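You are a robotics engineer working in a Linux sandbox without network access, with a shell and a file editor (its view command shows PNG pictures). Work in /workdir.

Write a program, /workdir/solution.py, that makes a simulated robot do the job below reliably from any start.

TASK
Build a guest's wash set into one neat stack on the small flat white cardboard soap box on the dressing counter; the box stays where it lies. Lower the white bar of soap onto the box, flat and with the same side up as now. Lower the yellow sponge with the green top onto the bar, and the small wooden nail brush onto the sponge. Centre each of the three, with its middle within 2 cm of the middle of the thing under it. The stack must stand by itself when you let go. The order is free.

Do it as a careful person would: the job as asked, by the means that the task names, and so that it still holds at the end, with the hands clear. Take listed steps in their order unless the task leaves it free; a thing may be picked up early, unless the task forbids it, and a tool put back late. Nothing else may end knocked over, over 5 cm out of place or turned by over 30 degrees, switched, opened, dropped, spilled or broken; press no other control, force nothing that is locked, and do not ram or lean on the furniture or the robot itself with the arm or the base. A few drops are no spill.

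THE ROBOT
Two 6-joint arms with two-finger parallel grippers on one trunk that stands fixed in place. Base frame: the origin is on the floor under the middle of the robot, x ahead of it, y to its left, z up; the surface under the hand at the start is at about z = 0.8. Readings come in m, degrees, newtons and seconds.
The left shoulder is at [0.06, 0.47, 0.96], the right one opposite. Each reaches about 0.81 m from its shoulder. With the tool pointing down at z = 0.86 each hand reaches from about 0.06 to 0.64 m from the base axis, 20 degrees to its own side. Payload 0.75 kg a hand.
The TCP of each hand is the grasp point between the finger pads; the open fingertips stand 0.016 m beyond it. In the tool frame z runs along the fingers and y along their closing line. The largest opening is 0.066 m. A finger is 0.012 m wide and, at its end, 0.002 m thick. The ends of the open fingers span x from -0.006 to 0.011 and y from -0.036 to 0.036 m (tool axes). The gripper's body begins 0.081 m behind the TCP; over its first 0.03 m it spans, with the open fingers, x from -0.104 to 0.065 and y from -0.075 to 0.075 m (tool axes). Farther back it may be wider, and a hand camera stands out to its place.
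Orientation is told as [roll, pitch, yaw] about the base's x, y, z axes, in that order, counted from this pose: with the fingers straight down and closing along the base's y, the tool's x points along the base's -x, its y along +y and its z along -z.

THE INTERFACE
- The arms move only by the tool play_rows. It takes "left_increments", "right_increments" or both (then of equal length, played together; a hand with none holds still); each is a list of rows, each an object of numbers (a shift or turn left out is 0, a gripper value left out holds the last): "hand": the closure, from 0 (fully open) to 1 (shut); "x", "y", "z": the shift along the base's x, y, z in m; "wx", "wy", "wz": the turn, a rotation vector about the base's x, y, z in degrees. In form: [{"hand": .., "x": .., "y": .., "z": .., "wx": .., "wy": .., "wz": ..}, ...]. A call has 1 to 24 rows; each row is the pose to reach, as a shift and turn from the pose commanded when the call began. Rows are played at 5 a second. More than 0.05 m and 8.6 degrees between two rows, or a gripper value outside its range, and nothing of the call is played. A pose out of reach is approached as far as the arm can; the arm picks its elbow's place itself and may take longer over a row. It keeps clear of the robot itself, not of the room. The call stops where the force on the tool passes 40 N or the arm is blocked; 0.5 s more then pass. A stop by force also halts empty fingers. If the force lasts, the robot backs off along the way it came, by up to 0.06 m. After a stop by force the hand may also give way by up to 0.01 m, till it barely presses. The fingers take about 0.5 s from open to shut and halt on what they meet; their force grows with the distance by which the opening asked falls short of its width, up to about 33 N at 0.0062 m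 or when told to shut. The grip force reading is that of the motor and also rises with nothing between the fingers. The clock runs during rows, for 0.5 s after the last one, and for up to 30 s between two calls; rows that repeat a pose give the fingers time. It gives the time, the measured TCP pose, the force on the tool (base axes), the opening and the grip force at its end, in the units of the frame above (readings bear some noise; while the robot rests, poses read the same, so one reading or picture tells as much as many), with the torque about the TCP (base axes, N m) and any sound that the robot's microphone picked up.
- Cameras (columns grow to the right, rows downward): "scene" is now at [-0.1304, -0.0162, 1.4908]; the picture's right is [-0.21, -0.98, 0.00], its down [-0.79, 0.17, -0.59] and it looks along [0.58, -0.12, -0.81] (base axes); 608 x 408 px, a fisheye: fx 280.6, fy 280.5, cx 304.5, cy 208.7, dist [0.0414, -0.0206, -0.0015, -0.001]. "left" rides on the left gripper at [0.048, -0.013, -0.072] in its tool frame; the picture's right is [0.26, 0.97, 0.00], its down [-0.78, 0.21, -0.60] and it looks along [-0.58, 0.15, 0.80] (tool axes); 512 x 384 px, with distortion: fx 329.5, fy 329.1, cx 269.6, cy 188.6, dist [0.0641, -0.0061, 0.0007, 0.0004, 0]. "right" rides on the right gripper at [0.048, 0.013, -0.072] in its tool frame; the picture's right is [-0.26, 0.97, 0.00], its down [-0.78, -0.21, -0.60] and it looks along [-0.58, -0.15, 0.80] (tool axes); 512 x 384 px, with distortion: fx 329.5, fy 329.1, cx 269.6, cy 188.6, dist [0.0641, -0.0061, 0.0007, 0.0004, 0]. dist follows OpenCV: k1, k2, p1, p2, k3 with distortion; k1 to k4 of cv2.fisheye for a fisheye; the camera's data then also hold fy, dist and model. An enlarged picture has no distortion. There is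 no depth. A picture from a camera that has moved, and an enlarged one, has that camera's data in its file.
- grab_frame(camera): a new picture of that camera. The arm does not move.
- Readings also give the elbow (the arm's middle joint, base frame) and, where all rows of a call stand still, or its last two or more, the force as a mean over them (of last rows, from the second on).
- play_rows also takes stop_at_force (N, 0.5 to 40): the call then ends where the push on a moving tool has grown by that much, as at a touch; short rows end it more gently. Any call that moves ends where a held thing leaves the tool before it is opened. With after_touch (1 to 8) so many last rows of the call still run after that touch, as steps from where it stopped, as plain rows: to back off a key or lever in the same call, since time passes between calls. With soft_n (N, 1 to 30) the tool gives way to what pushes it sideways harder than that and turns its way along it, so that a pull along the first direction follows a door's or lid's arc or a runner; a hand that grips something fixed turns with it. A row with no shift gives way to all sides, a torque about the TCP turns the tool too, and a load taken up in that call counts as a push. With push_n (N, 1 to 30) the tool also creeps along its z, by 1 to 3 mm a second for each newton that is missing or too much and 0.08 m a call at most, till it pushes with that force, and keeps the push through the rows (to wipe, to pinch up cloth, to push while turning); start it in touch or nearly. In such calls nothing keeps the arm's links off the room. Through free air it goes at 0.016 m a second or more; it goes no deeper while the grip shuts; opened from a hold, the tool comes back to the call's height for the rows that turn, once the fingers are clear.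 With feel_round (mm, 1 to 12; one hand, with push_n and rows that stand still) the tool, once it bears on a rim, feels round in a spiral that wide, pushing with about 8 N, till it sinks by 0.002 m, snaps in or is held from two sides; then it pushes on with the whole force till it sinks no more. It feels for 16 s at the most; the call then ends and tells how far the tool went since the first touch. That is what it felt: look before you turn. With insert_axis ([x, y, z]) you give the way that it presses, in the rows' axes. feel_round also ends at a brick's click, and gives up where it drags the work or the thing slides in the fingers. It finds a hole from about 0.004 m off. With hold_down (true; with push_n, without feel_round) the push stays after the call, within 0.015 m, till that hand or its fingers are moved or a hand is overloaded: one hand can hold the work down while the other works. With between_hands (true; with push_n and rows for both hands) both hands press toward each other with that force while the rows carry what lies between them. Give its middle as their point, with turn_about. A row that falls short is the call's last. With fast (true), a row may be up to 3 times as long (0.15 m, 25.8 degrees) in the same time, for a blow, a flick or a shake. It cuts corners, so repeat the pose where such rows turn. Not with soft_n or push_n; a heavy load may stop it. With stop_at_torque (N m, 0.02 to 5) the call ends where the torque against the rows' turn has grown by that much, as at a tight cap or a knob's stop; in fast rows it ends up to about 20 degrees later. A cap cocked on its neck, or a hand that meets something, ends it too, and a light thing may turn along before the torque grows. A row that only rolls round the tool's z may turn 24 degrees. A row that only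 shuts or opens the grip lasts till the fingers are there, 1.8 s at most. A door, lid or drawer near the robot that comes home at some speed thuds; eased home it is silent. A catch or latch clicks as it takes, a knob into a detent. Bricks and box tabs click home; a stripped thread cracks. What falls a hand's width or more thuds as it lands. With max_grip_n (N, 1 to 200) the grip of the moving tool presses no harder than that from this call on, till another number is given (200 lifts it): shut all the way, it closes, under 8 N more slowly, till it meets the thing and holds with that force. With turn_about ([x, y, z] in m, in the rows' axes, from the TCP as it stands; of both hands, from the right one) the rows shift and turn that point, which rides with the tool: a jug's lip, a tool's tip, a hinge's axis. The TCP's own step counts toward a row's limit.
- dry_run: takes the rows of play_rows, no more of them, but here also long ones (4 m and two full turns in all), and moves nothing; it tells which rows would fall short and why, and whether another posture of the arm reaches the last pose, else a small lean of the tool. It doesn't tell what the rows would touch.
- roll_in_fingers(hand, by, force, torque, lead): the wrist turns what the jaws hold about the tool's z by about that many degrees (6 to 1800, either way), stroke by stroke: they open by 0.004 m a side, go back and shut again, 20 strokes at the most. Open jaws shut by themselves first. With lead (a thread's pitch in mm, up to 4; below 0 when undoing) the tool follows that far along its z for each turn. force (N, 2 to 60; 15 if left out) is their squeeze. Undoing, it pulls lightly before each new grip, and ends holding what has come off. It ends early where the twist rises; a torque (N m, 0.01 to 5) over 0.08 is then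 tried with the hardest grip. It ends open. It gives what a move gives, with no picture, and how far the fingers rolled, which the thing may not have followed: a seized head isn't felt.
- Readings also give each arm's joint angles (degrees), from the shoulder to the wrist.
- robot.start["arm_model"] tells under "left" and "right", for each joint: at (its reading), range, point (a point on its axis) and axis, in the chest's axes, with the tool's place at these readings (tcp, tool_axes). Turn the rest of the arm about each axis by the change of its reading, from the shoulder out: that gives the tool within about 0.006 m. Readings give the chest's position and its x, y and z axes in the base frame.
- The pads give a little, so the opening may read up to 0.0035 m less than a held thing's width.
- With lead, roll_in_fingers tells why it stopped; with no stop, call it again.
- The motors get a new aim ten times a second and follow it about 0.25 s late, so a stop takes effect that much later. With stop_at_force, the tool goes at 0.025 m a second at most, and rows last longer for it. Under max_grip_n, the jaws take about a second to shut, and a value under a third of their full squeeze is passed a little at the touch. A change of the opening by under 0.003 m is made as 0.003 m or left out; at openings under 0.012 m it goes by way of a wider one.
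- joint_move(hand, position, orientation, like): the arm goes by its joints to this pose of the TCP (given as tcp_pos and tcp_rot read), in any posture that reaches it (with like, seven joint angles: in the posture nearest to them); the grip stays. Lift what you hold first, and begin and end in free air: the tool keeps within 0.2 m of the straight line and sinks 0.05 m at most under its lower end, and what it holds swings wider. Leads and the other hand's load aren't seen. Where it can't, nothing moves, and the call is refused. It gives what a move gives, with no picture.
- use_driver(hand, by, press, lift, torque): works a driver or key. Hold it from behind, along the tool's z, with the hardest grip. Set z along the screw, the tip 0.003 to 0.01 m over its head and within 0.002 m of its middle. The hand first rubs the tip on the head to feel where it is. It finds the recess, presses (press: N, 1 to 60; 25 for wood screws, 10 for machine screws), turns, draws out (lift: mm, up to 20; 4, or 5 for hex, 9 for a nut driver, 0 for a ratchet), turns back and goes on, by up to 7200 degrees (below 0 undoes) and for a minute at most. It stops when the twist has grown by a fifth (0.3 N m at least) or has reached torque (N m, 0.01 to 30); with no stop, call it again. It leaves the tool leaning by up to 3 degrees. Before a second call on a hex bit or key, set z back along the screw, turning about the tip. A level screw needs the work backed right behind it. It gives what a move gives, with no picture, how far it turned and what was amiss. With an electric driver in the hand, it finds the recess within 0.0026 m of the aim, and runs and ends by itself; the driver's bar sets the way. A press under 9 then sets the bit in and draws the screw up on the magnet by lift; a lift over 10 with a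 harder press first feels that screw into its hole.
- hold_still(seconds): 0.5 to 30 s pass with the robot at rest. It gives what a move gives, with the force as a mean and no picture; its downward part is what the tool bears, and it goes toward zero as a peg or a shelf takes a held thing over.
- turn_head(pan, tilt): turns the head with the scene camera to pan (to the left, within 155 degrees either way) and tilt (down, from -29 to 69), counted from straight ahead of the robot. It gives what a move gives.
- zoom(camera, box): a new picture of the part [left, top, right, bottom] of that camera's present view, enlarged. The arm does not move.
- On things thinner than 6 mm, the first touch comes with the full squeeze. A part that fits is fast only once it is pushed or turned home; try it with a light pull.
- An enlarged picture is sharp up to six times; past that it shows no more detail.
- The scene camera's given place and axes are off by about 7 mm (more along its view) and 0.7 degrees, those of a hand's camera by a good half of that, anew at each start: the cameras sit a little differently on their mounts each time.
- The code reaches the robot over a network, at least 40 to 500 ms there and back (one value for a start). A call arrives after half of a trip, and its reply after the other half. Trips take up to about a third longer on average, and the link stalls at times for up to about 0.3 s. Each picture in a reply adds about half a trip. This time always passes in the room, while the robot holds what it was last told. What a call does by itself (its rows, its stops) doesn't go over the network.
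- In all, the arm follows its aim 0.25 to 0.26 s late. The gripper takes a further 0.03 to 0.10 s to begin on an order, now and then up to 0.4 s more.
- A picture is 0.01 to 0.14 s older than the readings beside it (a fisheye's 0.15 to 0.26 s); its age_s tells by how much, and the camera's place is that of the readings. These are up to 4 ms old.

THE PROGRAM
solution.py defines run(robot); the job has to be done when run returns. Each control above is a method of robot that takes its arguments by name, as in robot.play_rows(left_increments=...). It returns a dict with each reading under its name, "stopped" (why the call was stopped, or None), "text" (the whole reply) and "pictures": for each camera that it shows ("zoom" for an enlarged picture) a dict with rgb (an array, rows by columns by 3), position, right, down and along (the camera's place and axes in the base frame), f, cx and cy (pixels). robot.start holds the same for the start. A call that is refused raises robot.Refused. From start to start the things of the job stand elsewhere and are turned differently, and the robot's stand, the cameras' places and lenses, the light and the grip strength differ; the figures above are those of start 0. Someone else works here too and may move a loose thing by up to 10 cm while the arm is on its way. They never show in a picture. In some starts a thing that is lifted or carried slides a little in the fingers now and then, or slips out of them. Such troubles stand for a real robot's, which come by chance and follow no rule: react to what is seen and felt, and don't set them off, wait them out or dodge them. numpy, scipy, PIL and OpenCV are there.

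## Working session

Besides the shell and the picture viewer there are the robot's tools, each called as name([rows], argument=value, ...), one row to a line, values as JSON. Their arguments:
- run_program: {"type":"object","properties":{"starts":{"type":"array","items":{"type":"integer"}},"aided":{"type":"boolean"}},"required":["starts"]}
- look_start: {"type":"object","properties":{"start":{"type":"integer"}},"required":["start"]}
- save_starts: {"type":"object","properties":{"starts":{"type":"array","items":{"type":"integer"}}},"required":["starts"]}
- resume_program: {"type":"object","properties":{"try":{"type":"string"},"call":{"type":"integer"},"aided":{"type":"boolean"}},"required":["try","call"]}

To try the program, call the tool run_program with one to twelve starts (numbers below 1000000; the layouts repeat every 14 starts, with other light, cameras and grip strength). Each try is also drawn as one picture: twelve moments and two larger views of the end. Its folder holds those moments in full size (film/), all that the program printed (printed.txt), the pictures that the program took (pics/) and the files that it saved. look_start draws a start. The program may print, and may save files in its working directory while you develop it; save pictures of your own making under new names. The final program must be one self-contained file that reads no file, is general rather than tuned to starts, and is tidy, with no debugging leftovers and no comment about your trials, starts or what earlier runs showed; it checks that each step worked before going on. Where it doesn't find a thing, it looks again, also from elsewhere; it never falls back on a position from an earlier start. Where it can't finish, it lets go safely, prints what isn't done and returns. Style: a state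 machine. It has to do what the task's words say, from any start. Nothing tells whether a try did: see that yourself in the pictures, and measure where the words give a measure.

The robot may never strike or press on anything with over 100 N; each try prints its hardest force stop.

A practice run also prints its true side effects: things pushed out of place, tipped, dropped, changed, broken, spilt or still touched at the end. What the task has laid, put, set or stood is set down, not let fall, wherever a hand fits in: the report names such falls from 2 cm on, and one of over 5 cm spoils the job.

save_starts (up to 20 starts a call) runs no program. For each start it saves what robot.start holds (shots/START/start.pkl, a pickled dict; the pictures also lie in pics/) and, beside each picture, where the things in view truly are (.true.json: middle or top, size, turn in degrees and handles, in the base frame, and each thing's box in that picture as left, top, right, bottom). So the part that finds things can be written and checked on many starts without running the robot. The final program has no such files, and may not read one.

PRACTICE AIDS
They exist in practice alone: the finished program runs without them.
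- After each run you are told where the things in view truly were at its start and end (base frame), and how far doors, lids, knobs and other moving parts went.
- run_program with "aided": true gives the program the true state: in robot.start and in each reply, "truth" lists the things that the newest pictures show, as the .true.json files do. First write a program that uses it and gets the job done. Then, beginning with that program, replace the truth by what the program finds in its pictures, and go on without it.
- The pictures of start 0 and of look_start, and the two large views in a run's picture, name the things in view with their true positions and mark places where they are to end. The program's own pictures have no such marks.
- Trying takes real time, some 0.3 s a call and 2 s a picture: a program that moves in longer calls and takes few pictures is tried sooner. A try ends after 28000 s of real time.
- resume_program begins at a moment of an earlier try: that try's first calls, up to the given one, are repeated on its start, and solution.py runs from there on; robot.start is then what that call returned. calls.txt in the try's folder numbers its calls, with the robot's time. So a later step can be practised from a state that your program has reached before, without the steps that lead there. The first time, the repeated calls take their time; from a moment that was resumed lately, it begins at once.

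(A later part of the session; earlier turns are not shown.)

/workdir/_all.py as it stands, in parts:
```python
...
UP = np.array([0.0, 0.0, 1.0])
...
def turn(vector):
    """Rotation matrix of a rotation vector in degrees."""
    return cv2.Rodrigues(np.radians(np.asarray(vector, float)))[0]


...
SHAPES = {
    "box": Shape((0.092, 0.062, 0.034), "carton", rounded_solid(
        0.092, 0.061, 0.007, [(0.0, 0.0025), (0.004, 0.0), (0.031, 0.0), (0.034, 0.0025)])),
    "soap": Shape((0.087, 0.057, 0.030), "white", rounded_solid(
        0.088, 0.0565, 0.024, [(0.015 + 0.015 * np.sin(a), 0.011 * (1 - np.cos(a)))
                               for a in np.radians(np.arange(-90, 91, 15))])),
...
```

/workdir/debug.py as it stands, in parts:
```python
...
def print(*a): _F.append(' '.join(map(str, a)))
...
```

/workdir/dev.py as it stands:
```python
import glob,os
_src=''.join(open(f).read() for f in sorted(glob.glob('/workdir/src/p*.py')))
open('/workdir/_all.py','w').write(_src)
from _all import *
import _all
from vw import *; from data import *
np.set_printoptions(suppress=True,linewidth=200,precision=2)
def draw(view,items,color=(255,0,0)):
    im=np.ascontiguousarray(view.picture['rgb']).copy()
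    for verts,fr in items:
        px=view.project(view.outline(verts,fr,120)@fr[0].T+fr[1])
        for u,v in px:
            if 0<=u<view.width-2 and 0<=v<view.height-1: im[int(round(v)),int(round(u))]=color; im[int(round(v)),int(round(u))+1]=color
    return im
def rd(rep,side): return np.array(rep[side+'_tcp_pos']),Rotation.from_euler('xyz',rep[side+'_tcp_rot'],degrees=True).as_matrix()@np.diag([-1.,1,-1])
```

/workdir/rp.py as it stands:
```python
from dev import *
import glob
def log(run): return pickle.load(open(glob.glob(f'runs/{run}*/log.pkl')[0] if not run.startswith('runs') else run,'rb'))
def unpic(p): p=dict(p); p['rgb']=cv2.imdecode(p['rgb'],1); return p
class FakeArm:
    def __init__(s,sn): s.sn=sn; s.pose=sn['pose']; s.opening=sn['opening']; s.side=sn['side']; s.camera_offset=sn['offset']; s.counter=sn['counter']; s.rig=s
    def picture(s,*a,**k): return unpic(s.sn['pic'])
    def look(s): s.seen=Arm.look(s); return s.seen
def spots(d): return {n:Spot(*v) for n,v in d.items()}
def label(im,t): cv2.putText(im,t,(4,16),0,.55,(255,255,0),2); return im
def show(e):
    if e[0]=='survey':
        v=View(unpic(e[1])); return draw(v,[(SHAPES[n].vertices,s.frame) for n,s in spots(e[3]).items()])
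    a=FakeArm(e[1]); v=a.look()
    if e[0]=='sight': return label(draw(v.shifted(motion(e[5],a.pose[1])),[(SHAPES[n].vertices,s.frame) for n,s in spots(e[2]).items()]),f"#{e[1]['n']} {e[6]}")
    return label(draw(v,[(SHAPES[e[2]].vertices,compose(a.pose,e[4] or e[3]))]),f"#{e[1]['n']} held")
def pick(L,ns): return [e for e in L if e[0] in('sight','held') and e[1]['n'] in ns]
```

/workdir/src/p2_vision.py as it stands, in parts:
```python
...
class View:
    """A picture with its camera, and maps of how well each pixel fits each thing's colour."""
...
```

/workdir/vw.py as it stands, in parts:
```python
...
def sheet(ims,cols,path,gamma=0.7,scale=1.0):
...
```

run_program(starts=[7,3,5,6], aided=true)

```text
start 7: the program ran to its end; ended at 273 s after 223 calls; force stops 0; side effects: none; picture: runs/008_start7/film.png
truly, at the start (base frame, m): bar of soap middle [0.498, 0.005, 0.815], turned 0.0 degrees; soap box middle [0.416, 0.115, 0.817], turned 166.0 degrees; sponge middle [0.429, 0.208, 0.816]; nail brush middle [0.321, 0.028, 0.817], turned 0.0 degrees; silver bangle middle [0.585, -0.135, 0.806], turned -90.0 degrees; gold ring middle [0.62, -0.02, 0.807], turned -90.0 degrees; trinket dish middle [0.62, -0.02, 0.809], turned -90.0 degrees; wide counter drawer middle [0.491, -0.19, 0.685], slid to 0.0 (shut 0.0, open 0.41); comb middle [0.64, -0.265, 0.802], turned -52.0 degrees; dryer switch middle [0.652, 0.171, 0.847], slid to -0.0 (shut 0.0, open 0.014)
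truly, at the end (base frame, m): bar of soap middle [0.418, 0.116, 0.849], turned -15.0 degrees; soap box middle [0.416, 0.115, 0.817], turned 166.0 degrees; sponge middle [0.423, 0.119, 0.879]; nail brush middle [0.425, 0.123, 0.912], turned -17.0 degrees; lid middle [0.625, -0.425, 0.848], turned -80.0 degrees; powder brush middle [0.65, 0.39, 0.873], turned -90.0 degrees; body butter jar middle [0.625, -0.425, 0.825], turned -80.0 degrees; pink hair roller middle [0.62, -0.55, 0.834], turned -90.0 degrees; pink hair roller middle [0.605, -0.615, 0.834], turned -90.0 degrees; toothbrush head middle [0.714, -0.395, 0.992], turned -90.0 degrees; top middle drawer middle [0.492, 0.28, 0.667], slid to 0.0 (shut 0.0, open 0.41); comb middle [0.64, -0.265, 0.802], turned -52.0 degrees; electric toothbrush middle [0.715, -0.395, 0.884], turned -90.0 degrees
truly, parts that move: wide counter drawer slides from 0 (shut) to 410 (open) mm: 0 at the start, 0 to 0 on the way, 0 at the end; dryer switch slides from 0 (shut) to 14 (open) mm: -0 at the start, -0 to -0 on the way, -0 at the end; top middle drawer slides from 0 (shut) to 410 (open) mm: 0 at the start, 0 to 0 on the way, 0 at the end; jewelry cleaner lid turns from 0 (shut) to 104 (open) degrees: -0 at the start, -0 to -0 on the way, -0 at the end; second middle drawer slides from 0 (shut) to 410 (open) mm: 0 at the start, 0 to 0 on the way, 0 at the end
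AIM: the soap is not where it was

start 3: the program ran to its end; ended at 435 s after 343 calls; force stops 0; side effects: none; picture: runs/008_start3/film.png
truly, at the start (base frame, m): bar of soap middle [0.497, -0.085, 0.815], turned 0.0 degrees; soap box middle [0.433, 0.138, 0.817], turned -76.0 degrees; sponge middle [0.404, 0.03, 0.816]; nail brush middle [0.363, -0.12, 0.817], turned 0.0 degrees; silver bangle middle [0.585, -0.185, 0.806], turned -90.0 degrees; trinket dish middle [0.62, -0.07, 0.809], turned -90.0 degrees; comb middle [0.64, -0.315, 0.802], turned -52.0 degrees; wide counter drawer middle [0.491, -0.24, 0.685], slid to 0.0 (shut 0.0, open 0.41); lid middle [0.625, -0.475, 0.848], turned -80.0 degrees; toothbrush head middle [0.714, -0.445, 0.992], turned -90.0 degrees; cleaner start key middle [0.757, -0.22, 0.902], slid to -0.0 (shut 0.0, open 0.002); toothbrush button middle [0.7, -0.445, 0.904], slid to -0.0 (shut 0.0, open 0.002); body butter jar middle [0.625, -0.475, 0.825], turned -80.0 degrees; dryer switch middle [0.652, 0.121, 0.847], slid to -0.0 (shut 0.0, open 0.014)
truly, at the end (base frame, m): bar of soap middle [0.433, 0.132, 0.849], turned 116.0 degrees; soap box middle [0.434, 0.138, 0.817], turned -76.0 degrees; sponge middle [0.477, 0.194, 0.833]; nail brush middle [0.443, 0.149, 0.879], turned -89.0 degrees; lid middle [0.625, -0.475, 0.848], turned -80.0 degrees; powder brush middle [0.65, 0.34, 0.873], turned -90.0 degrees; body butter jar middle [0.625, -0.475, 0.825], turned -80.0 degrees; pink hair roller middle [0.62, -0.6, 0.834], turned -90.0 degrees; toothbrush head middle [0.714, -0.445, 0.992], turned -90.0 degrees; comb middle [0.64, -0.315, 0.802], turned -52.0 degrees; pink hair roller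 middle [0.605, -0.665, 0.834], turned -90.0 degrees; silver bangle middle [0.585, -0.185, 0.806], turned -90.0 degrees; wide counter drawer middle [0.491, -0.24, 0.685], slid to 0.0 (shut 0.0, open 0.41); electric toothbrush middle [0.715, -0.445, 0.884], turned -90.0 degrees
truly, parts that move: wide counter drawer slides from 0 (shut) to 410 (open) mm: 0 at the start, 0 to 0 on the way, 0 at the end; cleaner start key slides from 0 (shut) to 2 (open) mm: -0 at the start, -0 to -0 on the way, -0 at the end; toothbrush button slides from 0 (shut) to 2 (open) mm: -0 at the start, -0 to -0 on the way, -0 at the end; dryer switch slides from 0 (shut) to 14 (open) mm: -0 at the start, -0 to -0 on the way, -0 at the end; jewelry cleaner lid turns from 0 (shut) to 104 (open) degrees: -0 at the start, -0 to -0 on the way, -0 at the end; top middle drawer slides from 0 (shut) to 410 (open) mm: 0 at the start, 0 to 0 on the way, 0 at the end; second middle drawer slides from 0 (shut) to 410 (open) mm: 0 at the start, 0 to 0 on the way, 0 at the end
missing {'box': Spot(x=np.float64(0.42363267603058813), y=np.float64(0.15454197769506808), z=np.float64(0.8), yaw=np.float64(283.99940854490035)), 'brush': Spot

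start 5: the program ran to its end; ended at 370 s after 301 calls; force stops 0; side effects: none; picture: runs/008_start5/film.png
truly, at the start (base frame, m): bar of soap middle [0.437, -0.055, 0.815], turned 0.0 degrees; soap box middle [0.497, 0.147, 0.817], turned 102.0 degrees; sponge middle [0.361, 0.099, 0.816]; nail brush middle [0.368, 0.029, 0.817], turned 0.0 degrees; silver bangle middle [0.585, -0.135, 0.806], turned -90.0 degrees; gold ring middle [0.62, -0.02, 0.807], turned -90.0 degrees; trinket dish middle [0.62, -0.02, 0.809], turned -90.0 degrees; wide counter drawer middle [0.491, -0.19, 0.685], slid to 0.0 (shut 0.0, open 0.41); comb middle [0.64, -0.265, 0.802], turned -52.0 degrees; dryer switch middle [0.652, 0.171, 0.847], slid to -0.0 (shut 0.0, open 0.014)
truly, at the end (base frame, m): bar of soap middle [0.494, 0.147, 0.849], turned 100.0 degrees; soap box middle [0.497, 0.147, 0.817], turned 102.0 degrees; sponge middle [0.498, 0.147, 0.88]; nail brush middle [0.5, 0.146, 0.913], turned -78.0 degrees; lid middle [0.625, -0.425, 0.848], turned -80.0 degrees; powder brush middle [0.65, 0.39, 0.873], turned -90.0 degrees; body butter jar middle [0.625, -0.425, 0.825], turned -80.0 degrees; pink hair roller middle [0.62, -0.55, 0.834], turned -90.0 degrees; pink hair roller middle [0.605, -0.615, 0.834], turned -90.0 degrees; toothbrush head middle [0.714, -0.395, 0.992], turned -90.0 degrees; top middle drawer middle [0.492, 0.28, 0.667], slid to 0.0 (shut 0.0, open 0.41); comb middle [0.64, -0.265, 0.802], turned -52.0 degrees; electric toothbrush middle [0.715, -0.395, 0.884], turned -90.0 degrees
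truly, parts that move: wide counter drawer slides from 0 (shut) to 410 (open) mm: 0 at the start, 0 to 0 on the way, 0 at the end; dryer switch slides from 0 (shut) to 14 (open) mm: -0 at the start, -0 to -0 on the way, -0 at the end; top middle drawer slides from 0 (shut) to 410 (open) mm: 0 at the start, 0 to 0 on the way, 0 at the end; jewelry cleaner lid turns from 0 (shut) to 104 (open) degrees: -0 at the start, -0 to -0 on the way, -0 at the end; second middle drawer slides from 0 (shut) to 410 (open) mm: 0 at the start, 0 to 0 on the way, 0 at the end
APPROACH: the sponge is not where it was

start 6: the program ran to its end; ended at 377 s after 327 calls; force stops 0; side effects: none; picture: runs/008_start6/film.png
truly, at the start (base frame, m): bar of soap middle [0.448, -0.116, 0.815], turned 0.0 degrees; soap box middle [0.478, 0.097, 0.817], turned 5.0 degrees; sponge middle [0.358, 0.15, 0.816]; nail brush middle [0.34, -0.056, 0.817], turned 0.0 degrees; dryer switch middle [0.652, 0.171, 0.847], slid to -0.0 (shut 0.0, open 0.014); silver bangle middle [0.585, -0.135, 0.806], turned -90.0 degrees; gold ring middle [0.62, -0.02, 0.807], turned -90.0 degrees; trinket dish middle [0.62, -0.02, 0.809], turned -90.0 degrees; top middle drawer middle [0.492, 0.28, 0.667], slid to 0.0 (shut 0.0, open 0.41); wide counter drawer middle [0.491, -0.19, 0.685], slid to 0.0 (shut 0.0, open 0.41); comb middle [0.64, -0.265, 0.802], turned -52.0 degrees; powder brush middle [0.65, 0.39, 0.873], turned -90.0 degrees; plum hair dryer middle [0.687, 0.227, 0.833], turned -90.0 degrees
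truly, at the end (base frame, m): bar of soap middle [0.476, 0.095, 0.849], turned -173.0 degrees; soap box middle [0.478, 0.097, 0.817], turned 5.0 degrees; sponge middle [0.476, 0.098, 0.88]; nail brush middle [0.464, 0.003, 0.817], turned -58.0 degrees; gold ring middle [0.62, -0.02, 0.807], turned -90.0 degrees; trinket dish middle [0.62, -0.02, 0.809], turned -90.0 degrees; silver bangle middle [0.585, -0.135, 0.806], turned -90.0 degrees; dryer switch middle [0.652, 0.171, 0.847], slid to -0.0 (shut 0.0, open 0.014); wide counter drawer middle [0.491, -0.19, 0.685], slid to 0.0 (shut 0.0, open 0.41); top middle drawer middle [0.492, 0.28, 0.667], slid to 0.0 (shut 0.0, open 0.41); plum hair dryer middle [0.687, 0.227, 0.833], turned -90.0 degrees; comb middle [0.64, -0.265, 0.802], turned -52.0 degrees; lid middle [0.625, -0.425, 0.848], turned -80.0 degrees; powder brush middle [0.65, 0.39, 0.873], turned -90.0 degrees; jewelry cleaner middle [0.819, -0.11, 0.85], turned -90.0 degrees; jewelry cleaner lid middle [0.833, -0.11, 0.907], turned to -0.0 degrees (shut 0.0, open 104.0)
truly, parts that move: dryer switch slides from 0 (shut) to 14 (open) mm: -0 at the start, -0 to -0 on the way, -0 at the end; top middle drawer slides from 0 (shut) to 410 (open) mm: 0 at the start, 0 to 0 on the way, 0 at the end; wide counter drawer slides from 0 (shut) to 410 (open) mm: 0 at the start, 0 to 0 on the way, 0 at the end; toothbrush button slides from 0 (shut) to 2 (open) mm: -0 at the start, -0 to -0 on the way, -0 at the end; jewelry cleaner lid turns from 0 (shut) to 104 (open) degrees: -0 at the start, -0 to -0 on the way, -0 at the end; second middle drawer slides from 0 (shut) to 410 (open) mm: 0 at the start, 0 to 0 on the way, 0 at the end
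CARRY: a move was stopped: stopped in row 10 (left hand): the held thing left the tool; the commanded pose is now the measured one
```

```bash
cd /workdir && grep -v "  up \|   #.*\] t \[\|  miss" runs/008_start3/log.txt | cut -c1-250 | sed -n '1,200p' | grep -v "^[A-Z]* #" | tail -75
```

```text
  hov [-1.3 -0.9  1.1] [-0.4 -2.  -1.5]
  hov [ 0.3 -0.2  2.3] [-0.6 -1.9 -1.1]
  low [2.1 0.6 2.5] 3.0 [2.6, 2.3, 2.6]
  low [2.3 0.7 1.3] 4.8 [2.8, 2.3, 2.7]
  low [ 2.4  0.8 -0. ] 6.5 [3.5, 3.0, 4.1]
   #60 held soap w 0.0522 grip 32.9 (array([-0.2,  0.3, -0.2]), array([-0.3, -0.7, -0.2])) soap(474,-69,815,y101,t7) box(433,138,817,y-76,t0) sponge(404,30,816,y0,tNone) brush(363,-120,817,y0,t0)
   #62 held soap w 0.0661 grip 0.0 (array([ 0. , -1.4, -0.4]), array([1.5, 0.8, 0.5])) soap(472,-70,815,y101,t0) box(433,138,817,y-76,t0) sponge(404,30,816,y0,tNone) brush(363,-120,817,y0,t0)
   seen box(422,155,800,y104) soap(459,-53,800,y100) sponge(391,47,800,y1) brush(352,-103,800,y-0) | true soap(472,-70,815,y101,t0) box(433,138,817,y-76,t0) sponge(404,30,816,y0,tNone) brush(363,-120,817,y0,t0)
  MOVE soap left 28 (459,-53,800,y100) (422,155,834,y104)
   #119 held soap w 0.0534 grip 32.2 (array([-0.3,  0.5,  0.9]), array([-0.8, -0.1,  0.5])) soap(475,-74,861,y101,t2) box(433,138,817,y-76,t0) sponge(404,30,816,y0,tNone) brush(363,-120,817,y0,t0)
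   #121 held soap w 0.0534 grip 31.0 (array([ 0.1,  0. , -0.7]), array([ 0.5, -1.1, -0.2])) soap(428,137,877,y104,t8) box(433,138,817,y-76,t0) sponge(404,30,816,y0,tNone) brush(363,-120,817,y0,t0)
   #123 held soap w 0.0534 grip 31.6 (array([-0.4, -0.1, -0. ]), array([ 0.2, -0.4,  0.4])) soap(432,136,862,y104,t6) box(433,138,817,y-76,t0) sponge(404,30,816,y0,tNone) brush(363,-120,817,y0,t0)
  hov [-0.   0.7  8.5] [-0.4 -1.2 -0.3]
  low [0.1 1.  5.3] -0.8 [-2.7, 1.5, 3.5]
  low [-0.  -0.4  4.1] 0.2 [3.4, -1.5, 5.2]
  low [0.7 0.2 1. ] 0.1 [2.8, -1.9, 5.2]
  low [ 1.3 -0.4  0.5] 2.2 [3.1, -0.6, 7.6]
  low [ 1.3 -0.4  0.2] 4.9 [-4.4, 3.4, 8.5]
  low [ 1.4 -0.4  0.1] 7.8 [-7.3, 4.4, 10.0]
   #132 held soap w 0.0534 grip 32.1 (array([ 0.4, -0.4, -0.3]), array([0.1, 1.1, 0.5])) soap(435,136,851,y105,t6) box(433,138,817,y-76,t0) sponge(404,30,816,y0,tNone) brush(363,-120,817,y0,t0)
   #134 held soap w 0.0655 grip 0.1 None soap(440,137,852,y105,t18) box(435,138,821,y-76,t7) sponge(404,30,816,y0,tNone) brush(363,-120,817,y0,t0)
   seen box(424,155,800,y103) soap(420,152,834,y103) sponge(391,47,800,y1) brush(352,-103,800,y-0) | true soap(432,135,849,y105,t0) box(434,138,817,y-76,t0) sponge(404,30,816,y0,tNone) brush(363,-120,817,y0,t0)
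  MOVE sponge left 35 (391,47,800,y181) (420,152,864,y103)
   #187 held sponge w 0.0519 grip 4.4 (array([-0. , -0.3, -0.3]), array([ 0.3, -2.2,  0.2])) soap(432,135,849,y105,t0) box(434,138,817,y-76,t0) sponge(404,32,838,y1,tNone) brush(363,-120,817,y0,t0)
   #191 held sponge w 0.0519 grip 4.3 (array([ 0. , -0.4, -0.5]), array([ 1.7, -0.8, -0.7])) soap(432,135,849,y105,t0) box(434,138,817,y-76,t0) sponge(433,146,910,y19,tNone) brush(363,-120,817,y0,t0)
   #193 held sponge w 0.0519 grip 4.7 (array([-0.2, -0.3,  0.4]), array([0.3, 1.4, 0.5])) soap(432,135,849,y105,t0) box(434,138,817,y-76,t0) sponge(439,144,900,y16,tNone) brush(363,-120,817,y0,t0)
  hov [-0.9  1.   6.9] [0.2 0.7 0.2]
  hov [-0.2  0.   7.5] [-0.1  1.2 -0.1]
  low [-0.3  0.6  4.5] -0.2 [-5.5, 3.6, 2.9]
  low [-0.3  0.5  1.5] -1.0 [-5.6, 3.2, 3.2]
  low [ 0.4  0.  -1.2] -1.3 [-5.7, 4.1, 3.9]
  low [ 1.1 -0.2 -2.7] -0.0 [-3.2, 2.4, 4.8]
  low [-0.3 -0.8 -5.7] -0.1 [-8.2, 2.8, 3.1]
  low [-0.1 -0.1 -7.7] 1.2 [-5.3, 3.2, 5.7]
  low [ 1.   0.3 -9.9] 1.8 [-1.9, 1.6, 6.2]
  low [  0.9   0.2 -11.6] 2.6 [-3.0, 2.8, 6.6]
  low [  0.5   0.  -12.6] 4.6 [-2.9, 0.8, 7.8]
  low [  0.3  -0.1 -14.1] 6.1 [-2.0, 2.4, 8.4]
   #207 held sponge w 0.0522 grip 5.0 (array([ 2.2, -0.6, -4.2]), array([ 1. , -1.1,  0.3])) soap(435,136,849,y105,t11) box(434,138,817,y-76,t0) sponge(442,144,877,y19,tNone) brush(363,-120,817,y0,t0)
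   #209 held sponge w 0.0661 grip 0.2 (array([ 4.3,  0.1, -6.3]), array([-1. , -3.9, -0.2])) soap(435,136,849,y105,t11) box(434,138,817,y-76,t0) sponge(442,144,879,y15,tNone) brush(363,-120,817,y0,t0)
   seen box(424,155,800,y277) soap(428,162,834,y271) sponge(428,163,864,y270) brush(352,-103,800,y-0) | true soap(435,136,849,y105,t11) box(434,138,817,y-76,t0) sponge(438,147,879,y87,tNone) brush(363,-120,817,y0,t0)
  MOVE brush right 20 (352,-103,800,y-0) (340,-55,800,y270)
   #245 held brush w 0.0351 grip 32.7 (array([-0.2,  0.3, -0.5]), array([ 0.1, -0.6,  0. ])) soap(435,136,849,y105,t11) box(434,138,817,y-76,t0) sponge(438,147,879,y87,tNone) brush(363,-119,844,y0,t1)
   #247 held brush w 0.0351 grip 32.9 (array([ 1.3, -1. ,  0.3]), array([-0.8,  0.3, -0.3])) soap(435,136,849,y105,t11) box(434,138,817,y-76,t0) sponge(438,147,879,y87,tNone) brush(348,-75,842,y-90,t3)
   #249 held brush w 0.0351 grip 33.2 (array([-0.6, -0.9,  0.4]), array([ 0.7, -0.2,  0.3])) soap(435,136,849,y105,t11) box(434,138,817,y-76,t0) sponge(438,147,879,y87,tNone) brush(351,-72,826,y-90,t2)
  hov [-0.3 -0.3  9.1] [-0.2 -0.4 -0.4]
  low [ 0.3 -0.6  6.5] 0.1 [1.8, 3.0, 4.9]
  low [-0.3 -0.3  3.6] -0.3 [-2.1, -0.3, 3.6]
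  low [-0.1 -0.2  3.5] 2.3 [-3.9, -3.7, 7.3]
  low [ 0.5 -0.3  2.1] 3.9 [-4.0, -3.7, 8.1]
  low [ 0.6 -0.2  2. ] 6.8 [-7.2, -8.5, 12.6]
   #257 held brush w 0.0351 grip 32.8 (array([ 0.8, -0. ,  0.3]), array([0. , 1.4, 0.2])) soap(435,136,849,y105,t11) box(434,138,817,y-76,t0) sponge(438,147,879,y87,tNone) brush(354,-71,817,y-90,t0)
   #259 held brush w 0.0661 grip 0.2 (array([ 2.4, -0.4, -0.9]), array([-0.2,  2.1,  0.2])) soap(435,136,849,y105,t11) box(434,138,817,y-76,t0) sponge(438,147,879,y87,tNone) brush(354,-71,817,y-90,t0)
   seen box(424,154,800,y282) soap(427,162,834,y275) sponge(428,163,864,y272) brush(343,-54,800,y90) | true soap(435,136,849,y105,t11) box(434,138,817,y-76,t0) sponge(438,147,879,y87,tNone) brush(354,-71,817,y-90,t0)
  MOVE brush left 20 (343,-54,800,y90) (427,163,896,y452)
   #311 held brush w 0.0354 grip 33.8 (array([ 0.2,  0.4, -0.9]), array([-1.1, -0.9,  0.2])) soap(435,136,849,y105,t11) box(434,138,817,y-76,t0) sponge(438,147,879,y87,tNone) brush(353,-72,835,y-90,t0)
   #313 held brush w 0.0354 grip 33.2 (array([ 0.5, -0.7, -0.1]), array([0.9, 0.8, 0. ])) soap(435,136,849,y105,t11) box(434,138,817,y-76,t0) sponge(447,158,877,y81,tNone) brush(443,151,933,y-92,t10)
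   #315 held brush w 0.0354 grip 32.8 (array([ 0. , -0.4,  0.1]), array([ 0.3, -0.1,  0.2])) soap(435,136,849,y105,t11) box(434,138,817,y-76,t0) sponge(447,158,877,y81,tNone) brush(444,151,922,y-93,t9)
  hov [ 0.1 -0.  10.1] [-0.  -0.2  0. ]
  low [-0.1 -0.   7. ] -0.1 [0.4, -0.1, 4.6]
  low [-0.1  0.2  3.4] -0.7 [1.2, 0.1, 5.8]
  low [-0.1 -0.1 -0.1] -1.2 [1.3, -0.1, 4.7]
  low [-0.6  0.1 -2. ] -0.0 [-18.6, 12.1, 0.7]
  low [-0.8 -0.2 -2.8] 2.3 [-12.2, 7.0, 4.6]
  low [ 1.1 -1.1 -5.5] 2.7 [2.5, -0.7, 7.0]
  low [ 1.5 -0.  -8.4] 2.8 [3.8, -1.4, 7.1]
  low [  1.2   0.3 -11.1] 3.1 [2.6, -1.8, 7.4]
  low [  0.5   1.  -17. ] 0.1 [-2.4, 1.7, 4.4]
  low [ -0.5   0.5 -21.3] -1.6 [-6.8, 3.7, 2.5]
  low [ -0.8   0.8 -24.9] -2.2 [-10.1, 6.7, 1.4]
  low [ -0.3   0.1 -28.8] -3.0 [-9.3, 5.8, 2.4]
   #330 held brush w 0.0354 grip 33.2 (array([-0.2, -0. , -0.2]), array([-0.2, -0.4,  0. ])) soap(433,132,849,y116,t11) box(434,138,817,y-76,t0) sponge(477,194,834,y38,tNone) brush(444,149,882,y-93,t12)
   #332 held brush w 0.0661 grip 0.1 (array([-0.8,  1. ,  1.8]), array([ 0.3,  3.2, -2.3])) soap(433,132,849,y116,t9) box(434,138,817,y-76,t0) sponge(477,194,833,y37,tNone) brush(443,149,879,y-89,t9)
   seen box(424,155,800,y284) brush(489,184,800,y94) | true soap(433,132,849,y116,t9) box(434,138,817,y-76,t0) sponge(477,194,833,y37,tNone) brush(443,149,879,y-89,t9)
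missing {'box': Spot(x=np.float64(0.42363267603058813), y=np.float64(0.15454197769506808), z=np.float64(0.8), yaw=np.float64(283.99940854490035)), 'brush': Spot(x=np.float64(0.48949696114662794), y=np.float64(0.18372388510377646), z=np.float64(0.8), 
```

```bash
cd /workdir && cut -c1-200 runs/008_start7/log.txt | sed 's/ F \[.*//' | head -120
```

```text
PREPARE #0 t 0.0
SURVEY #8 t 13.5
   seen box(400,119,800,y165) soap(480,8,800,y-0) sponge(413,212,800,y0) brush(306,31,800,y-0) | true soap(498,5,815,y0,t0) box(416,115,817,y166,t0) sponge(429,208,816,y0,tNone) brush(321,28,817,y0,t0
PLAN #11 t 13.5
  MOVE soap left 28 (480,8,800,y180) (400,119,834,y165)
AIM #11 t 13.5
   #14 box [0.96, 0.95, 0.68] t [-12.4  10.7   0.8] w [-0.8  1.6 -0.8]
   #16 box [0.97] t [-12.5  10.3   1.1] w [-0.8  1.4 -0.8]
   #18 box [0.96] t [-12.2   9.7   0.5] w [-0.7  1.3 -0.7]
   #20 box [0.87] t [-12.1   9.2   0.2] w [-0.6  1.4 -0.7]
  up [ 0.5  0.4 -0. ]
  up [-0.1  0.7 -0. ]
  up [1.4 0.  4.9]
  up [-0.1  0.4 10.7]
  up [-0.6 -0.4 17.7]
  up [ 0.3 -0.1 27.4]
APPROACH #26 t 37.1
   #29 soap [0.87, 0.86, 0.57] t [-14.7   7.3  -2.9] w [ 0.9  1.5 -0.9]
   #31 soap [1.0] t [-14.5   8.   -3.1] w [ 0.4  1.8 -1. ]
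   #33 soap [1.0] t [-14.8   8.4  -3.1] w [ 0.3  1.7 -1.1]
   #35 soap [1.0] t [-14.9   8.3  -3.2] w [ 0.5  1.4 -1.2]
  miss 0.04 [-0.2 -1.7 -2. ] [-0.1  0.1 -0.4]
   #37 soap [0.98] t [-15.4   8.3  -3.1] w [ 0.5  1.1 -1.3]
  miss 0.031 [-0.3 -0.3  0.5] [-0.1  0.6 -0.2]
   #39 soap [0.88] t [-15.1   8.1  -2.7] w [ 0.8  1.  -1.4]
  miss 0.02 [0.1 0.3 0.9] [-0.4  0.2 -0.8]
   #41 soap [0.86] t [-15.1   7.9  -2.7] w [ 1.   0.8 -1.5]
  miss 0.009 [0.4 1.5 3.9] [-0.4  0.4 -0.7]
   #43 soap [0.8] t [-15.    8.3  -2.8] w [ 1.   1.2 -1.6]
  miss 0.009 [ 1.1 -1.6 -3.7] [-1.1 -0.3 -1.6]
   #45 soap [0.74] t [-14.9   7.9  -2.6] w [ 1.2  1.3 -1.8]
  miss 0.0 [-0.5  1.4  4. ] [-0.9 -0.  -1.1]
   #47 soap [0.71] t [-14.7   8.1  -2.8] w [ 1.4  1.7 -1.7]
  miss 0.0 [-0.2 -0.3 -1.7] [-0.4 -0.7 -1.6]
GRASP #47 t 55.3
  up [-0.3  0.6  0.6]
  up [0.1 0.2 3.6]
  up [-0.5 -0.8  3.9]
  up [-0.4 -1.   3.7]
  up [-0.6 -0.7  9.7]
  up [-0.1  0.1 16.8]
   #55 held soap w 0.0533 grip 32.3 (array([ 0.5,  0.4, -0.7]), array([-0.1,  2.1, -0.5])) soap(499,5,832,y0,t0) box(416,115,817,y166,t0) sponge(429,208,816,y0,tNone) brush(321,28,817,y0,t0)
CARRY #55 t 64.9
   #57 held soap w 0.0533 grip 31.8 (array([-0.2,  0.2, -0. ]), array([-0.5,  0. ,  0.2])) soap(411,115,882,y-15,t6) box(416,115,817,y166,t0) sponge(429,208,816,y0,tNone) brush(321,28,817,y0,t0)
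LOWER #57 t 68.3
   #59 held soap w 0.0533 grip 32.1 (array([ 0.4,  0.2, -0. ]), array([-0.4, -0.3, -0. ])) soap(415,114,859,y-15,t4) box(416,115,817,y166,t0) sponge(429,208,816,y0,tNone) brush(321,28,817,y0,t0)
  hov [-0.6  0.5  7.9] [-0.3 -0.8 -0.2]
  low [-0.5  0.6  4.2] -1.3 [-2.7, 2.4, 3.0]
  low [-0.  -0.2  3.3] 0.3 [-4.0, 4.4, 5.6]
  low [0.5 0.  1.9] 1.6 [-8.0, 8.5, 6.5]
  low [ 1.6 -0.7  1.8] 4.5 [-5.5, 5.4, 10.2]
  low [ 2.  -1.1  1.5] 7.2 [-6.6, 8.4, 9.8]
RELEASE #66 t 78.4
   #67 held soap w 0.0533 grip 31.5 (array([ 0.2, -0.4,  0. ]), array([ 0.5, -0.6,  0.2])) soap(417,114,849,y-15,t5) box(416,115,817,y166,t0) sponge(429,208,816,y0,tNone) brush(321,28,817,y0,t0)
   #69 held soap w 0.066 grip 0.1 (array([-0.2, -0.8, -0.5]), array([0.6, 1.2, 0.6])) soap(418,116,849,y-15,t0) box(416,115,817,y166,t0) sponge(429,208,816,y0,tNone) brush(321,28,817,y0,t0)
  up [-0.8  0.5 -0.5]
  up [-0.2 -0.8 -0.1]
  up [ 0.9 -0.   4.4]
  up [ 0.7  0.1 11.5]
  up [-0.4 -0.2 18.6]
  up [-0.4  0.3 30. ]
  up [ 0.1 -0.  40. ]
RETREAT #76 t 90.4
SURVEY #78 t 95.8
   seen box(400,119,800,y165) soap(400,119,834,y163) sponge(413,212,800,y-0) brush(306,31,800,y1) | true soap(418,116,849,y-15,t0) box(416,115,817,y166,t0) sponge(429,208,816,y0,tNone) brush(321,28,81
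PLAN #81 t 95.8
  MOVE sponge left 20 (413,212,800,y-0) (400,119,864,y163)
AIM #81 t 95.8
   #84 soap [0.64] t [0. 0. 0.] w [0. 0. 0.]
AIM: the soap is not where it was
RETREAT #85 t 105.7
SURVEY #87 t 110.9
   seen box(400,119,800,y165) soap(400,119,834,y163) sponge(413,212,800,y-0) brush(306,31,800,y1) | true soap(418,116,849,y-15,t0) box(416,115,817,y166,t0) sponge(429,208,816,y0,tNone) brush(321,28,81
PLAN #90 t 110.9
  MOVE sponge left 20 (413,212,800,y-0) (400,119,864,y163)
AIM #90 t 110.9
   #93 soap [0.74] t [-13.6   5.   -1.3] w [ 1.4  0.3 -2.8]
   #95 soap [0.72] t [-17.9   6.9  -2.7] w [ 0.4 -0.2 -3.2]
   #97 soap [0.82] t [-17.8   6.1  -2.1] w [ 1.  -0.7 -3.3]
   #99 soap [0.88] t [-17.9   5.9  -1.7] w [ 1.1 -1.1 -3.2]
  up [-1.   0.1 -0.5]
  up [ 0.8 -1.4  0.1]
  up [ 0.2 -0.3  2.7]
  up [ 0.7 -0.1  9.8]
  up [ 0.1  0.6 18.4]
  up [-1.  -0.2 29.7]
APPROACH #105 t 131.6
   #109 sponge [0.99, 0.73] t [-16.5   4.6   3.8] w [-0.8  1.3 -1.2]
   #111 sponge [1.0] t [-16.2   4.5   3.6] w [-0.8  1.4 -1.2]
   #113 sponge [1.0] t [-16.1   4.4   2.6] w [-0.8  1.4 -1.1]
   #115 sponge [1.0] t [-15.9   4.6   2.5] w [-0.7  1.5 -1. ]
  miss 0.04 [-0.2  1.3 -2.6] [-0.   0.8  0.8]
   #117 sponge [1.0] t [-15.7   4.3   2.5] w [-0.8  1.4 -1. ]
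  miss 0.031 [-0.8  1.6 -3.1] [0.5 1.3 1.3]
   #119 sponge [1.0] t [-15.8   4.4   2.5] w [-0.8  1.6 -0.9]
  miss 0.031 [ 0.   0.  -3.4] [0.4 1.3 0.8]
   #121 sponge [1.0] t [-15.6   4.5   2.4] w [-0.7  1.6 -0.9]
  miss 0.02 [ 2.1 -1.3  3. ] [0.3 0.8 0.4]
   #123 sponge [1.0] t [-15.    4.9   2. ] w [-1.   1.8 -0.4]
  miss 0.009 [ 0.   0.6 -0.5] [0.7 2.3 0.8]
   #125 sponge [0.96] t [-15.1   4.2   1.5] w [-1.   1.5 -0.6]
  miss 0.0 [-0.2 -0.1 -1. ] [0.1 2.3 0.7]
GRASP #125 t 153.0
  up [0.5 0.4 0.2]
  up [-0.3 -0.3  1.5]
  up [-1.4 -0.9  4.7]
  up [-2.  -1.2 14.2]
  up [ 0.  -0.1 28. ]
   #132 held sponge w 0.0521 grip 4.3 (array([-1.3,  0.2,  0.3]), array([ 0.1, -0.3,  0. ])) soap(418,116,849,y-15,t0) box(416,115,817,y166,t0) sponge(428,208,842,y-1,tNone) brush(321,28,817,y0,t0)
CARRY #132 t 162.4
   #135 held sponge w 0.0521 grip 4.5 (array([-1. ,  0.3, -0.2]), array([-1.2, -0.6,  0.7])) soap(418,116,849,y-15,t0) box(416,115,817,y166,t0) sponge(419,120,907,y74,tNone) brush(321,28,817,y0,t0)
LOWER #135 t 170.1
   #137 held sponge w 0.0521 grip 4.3 (array([-0.2, -0. , -0. ]), array([-0.1,  0.1,  0.3])) soap(418,116,849,y-15,t0) box(416,115,817,y166,t0) sponge(420,118,893,y75,tNone) brush(321,28,817,y0,t0)
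  hov [-1.5  2.2  6.3] [-0.2 -0.6 -0.2]
  hov [-0.2  0.2  5.5] [ 0.1 -0.2  0.3]
  low [ 0.1 -0.4  2.9] 0.1 [-9.3, 10.4, 1.0]
  low [ 1.  -1.7  2.8] 3.0 [-3.3, 4.0, 4.9]
  low [ 0.2 -0.9 -2. ] 1.2 [-10.8, 13.1, -0.9]
  low [ 0.9 -1.7 -2.5] 3.7 [-2.5, 1.2, 4.9]
  low [ 0.6 -1.4 -4. ] 5.2 [-7.4, 8.8, 2.1]
```

```bash
cd /workdir && grep -A5 "^AIM" runs/008_start3/log.txt | cut -c1-100; python - <<'E'
from rp import *
L=log('008_start3')
S=[e for e in L if e[0]=='sight' and list(e[2])==['box','soap']]
ims=[show(e) for e in S]+[show(e) for e in pick(L,(132,134,193,207))]
for e in [e for e in L if e[0]=='close'][1:5]:
    v=View(e[1]); ims.append(cv2.resize(draw(v,[(SHAPES[n].vertices,s.frame) for n,s in spots(e[2]).items()]),(384,384)))
print(e[1]['rgb'].shape,e[1]['f'])
sheet(ims,4,'v/a.png',0.9,0.85)
for run in ('008_start7','008_start3','008_start5','008_start6'):
    L=log(run); last=None
    for e in L:
        if e[0]=='sight': last=e
        if e[0]=='held' and e[1]['opening']<.06 and e[2]=='soap':
            D=e[1]['pose'][0]@last[1]['pose'][0].T
            G=(e[4] or e[3])[0]; G0=(turn(last[5][3:])@last[1]['pose'][0]).T
            print(run,e[1]['n'],'read tilt',np.degrees(np.cross(UP,D@UP))[:2],'pick w',last[5][3:5],'inhand',np.degrees(np.cross(G0[:,2],G[:,2])),'true',e[1]['truth']['soap'][2])
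E
```

```text
AIM #73 t 92.5
   #75 box [0.97, 0.97, 0.63] t [-5.2 17.5 10.7] w [-3.1  2.7  5.9] F [-12.3, 8.9, 1.8] 
   #77 box [1.0] t [-5.2 20.1  9. ] w [-4.6  3.3  5.9] F [-13.3, 10.5, -0.8] 
   #79 box [0.98] t [-4.  21.2  7.8] w [-5.2  3.6  6.2] F [3.0, -1.3, 6.4] 
   #81 box [0.98] t [-3.6 20.4  7.6] w [-5.1  3.8  6.5] F [-6.3, 5.1, 4.2] 
  up [2.  0.5 0.9]
--
AIM #146 t 177.0
   #149 soap [0.83] t [-14.3   5.9   1. ] w [ 1.6 -1.8  3.3] F [-13.0, 8.5, 1.3] 
   #151 soap [0.91] t [-16.5   4.4   1.6] w [ 2.  -2.6  3.5] F [-14.0, 6.8, -1.6] 
   #153 soap [0.89] t [-11.7   8.7   2.4] w [ 0.7 -1.4  3.7] F [0.7, -1.8, 5.2] 
   #155 soap [0.89] t [-11.1  10.3   3.3] w [ 0.4 -1.8  3.8] F [1.6, -0.4, 4.1] 
  up [-0.3  1.  -0.4]
--
AIM #270 t 342.8
   #272 sponge [0.99, 0.99, 0.63] t [-22.5   8.8   9.5] w [-1.5 -3.2 10.2] F [-13.7, 10.5, -3.2] 
   #274 sponge [1.0] t [-21.4  10.4  11.5] w [-0.9 -3.8  9.8] F [-18.6, 9.7, -4.6] 
   #276 sponge [1.0] t [-16.8  12.9  11.4] w [-1.1 -4.5 10.2] F [3.3, -1.7, 5.9] 
   #278 sponge [1.0] t [-16.1  13.3  11.4] w [-1.2 -5.8 10.3] F [0.3, -0.2, 4.6] 
  up [ 0.1  1.9 -0.1]
(608, 608, 3) 1833.1
008_start7 55 read tilt [ 0.01 -0.4 ] pick w [1.4  1.68] inhand [-0.31  2.08 -0.22] true 0
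008_start7 57 read tilt [5.44 3.39] pick w [1.4  1.68] inhand [-0.67  2.07 -0.4 ] true 6
008_start7 59 read tilt [3.81 2.01] pick w [1.4  1.68] inhand [-1.03  1.8  -0.58] true 4
008_start7 67 read tilt [4.11 1.7 ] pick w [1.4  1.68] inhand [-0.59  1.21 -0.34] true 5
008_start3 45 read tilt [ 0.74 -0.52] pick w [ 4.56 -1.59] inhand [0.83 0.44 0.3 ] true 1
008_start3 49 read tilt [-4.44  6.  ] pick w [ 4.56 -1.59] inhand [ 1.77 -2.34  0.74] true 10
008_start3 51 read tilt [-1.9   5.53] pick w [ 4.56 -1.59] inhand [ 2.17 -3.77  0.94] true 8
008_start3 60 read tilt [-1.17  4.89] pick w [ 4.56 -1.59] inhand [ 1.8  -4.42  0.82] true 7
008_start3 119 read tilt [-1.39 -1.85] pick w [-4.63  9.6 ] inhand [-0.35  0.09 -0.19] true 2
008_start3 121 read tilt [1.97 7.13] pick w [-4.63  9.6 ] inhand [ 0.07 -1.02 -0.2 ] true 8
008_start3 123 read tilt [0.09 5.7 ] pick w [-4.63  9.6 ] inhand [ 0.43 -1.32 -0.06] true 6
008_start3 132 read tilt [-0.7   5.81] pick w [-4.63  9.6 ] inhand [ 0.58 -0.14  0.32] true 6
008_start5 38 read tilt [ 0.55 -0.96] pick w [ 5.89 -1.4 ] inhand [ 0.95 -0.08  0.33] true 1
008_start5 42 read tilt [-6.57  7.86] pick w [ 5.89 -1.4 ] inhand [ 0.51 -2.82  0.32] true 9
008_start5 44 read tilt [-2.58  7.3 ] pick w [ 5.89 -1.4 ] inhand [ 0.23 -3.04  0.24] true 7
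008_start5 52 read tilt [-2.6   7.36] pick w [ 5.89 -1.4 ] inhand [ 0.38 -3.13  0.3 ] true 7
008_start5 105 read tilt [-0.94 -0.57] pick w [-0.85  5.22] inhand [ 0.38 -2.83 -0.1 ] true 1
008_start5 107 read tilt [-4.79  7.22] pick w [-0.85  5.22] inhand [ 0.38 -2.55 -0.07] true 9
008_start5 109 read tilt [-5.81  4.91] pick w [-0.85  5.22] inhand [1.4  0.76 0.82] true 8
008_start5 117 read tilt [-6.44  3.83] pick w [-0.85  5.22] inhand [1.83 2.32 1.21] true 8
008_start6 42 read tilt [ 0.6  -0.85] pick w [ 6.74 -0.42] inhand [-1.39 -0.48 -0.72] true 1
008_start6 46 read tilt [-9.68  5.49] pick w [ 6.74 -0.42] inhand [-0.86  0.83 -0.57] true 13
008_start6 48 read tilt [-11.2    6.11] pick w [ 6.74 -0.42] inhand [-0.82  1.29 -0.6 ] true 15
008_start6 58 read tilt [-4.36  3.4 ] pick w [ 6.74 -0.42] inhand [-1.5   0.19 -0.85] true 9
008_start6 115 read tilt [-0.83 -0.87] pick w [0.58 0.67] inhand [-0.84 -0.43 -0.41] true 9
008_start6 119 read tilt [0.49 5.6 ] pick w [0.58 0.67] inhand [-1.82 -0.46 -0.89] true 4
008_start6 121 read tilt [-0.17  4.32] pick w [0.58 0.67] inhand [-1.78 -0.74 -0.87] true 5
008_start6 128 read tilt [-0.67  4.44] pick w [0.58 0.67] inhand [-1.22 -1.75 -0.58] true 4
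```

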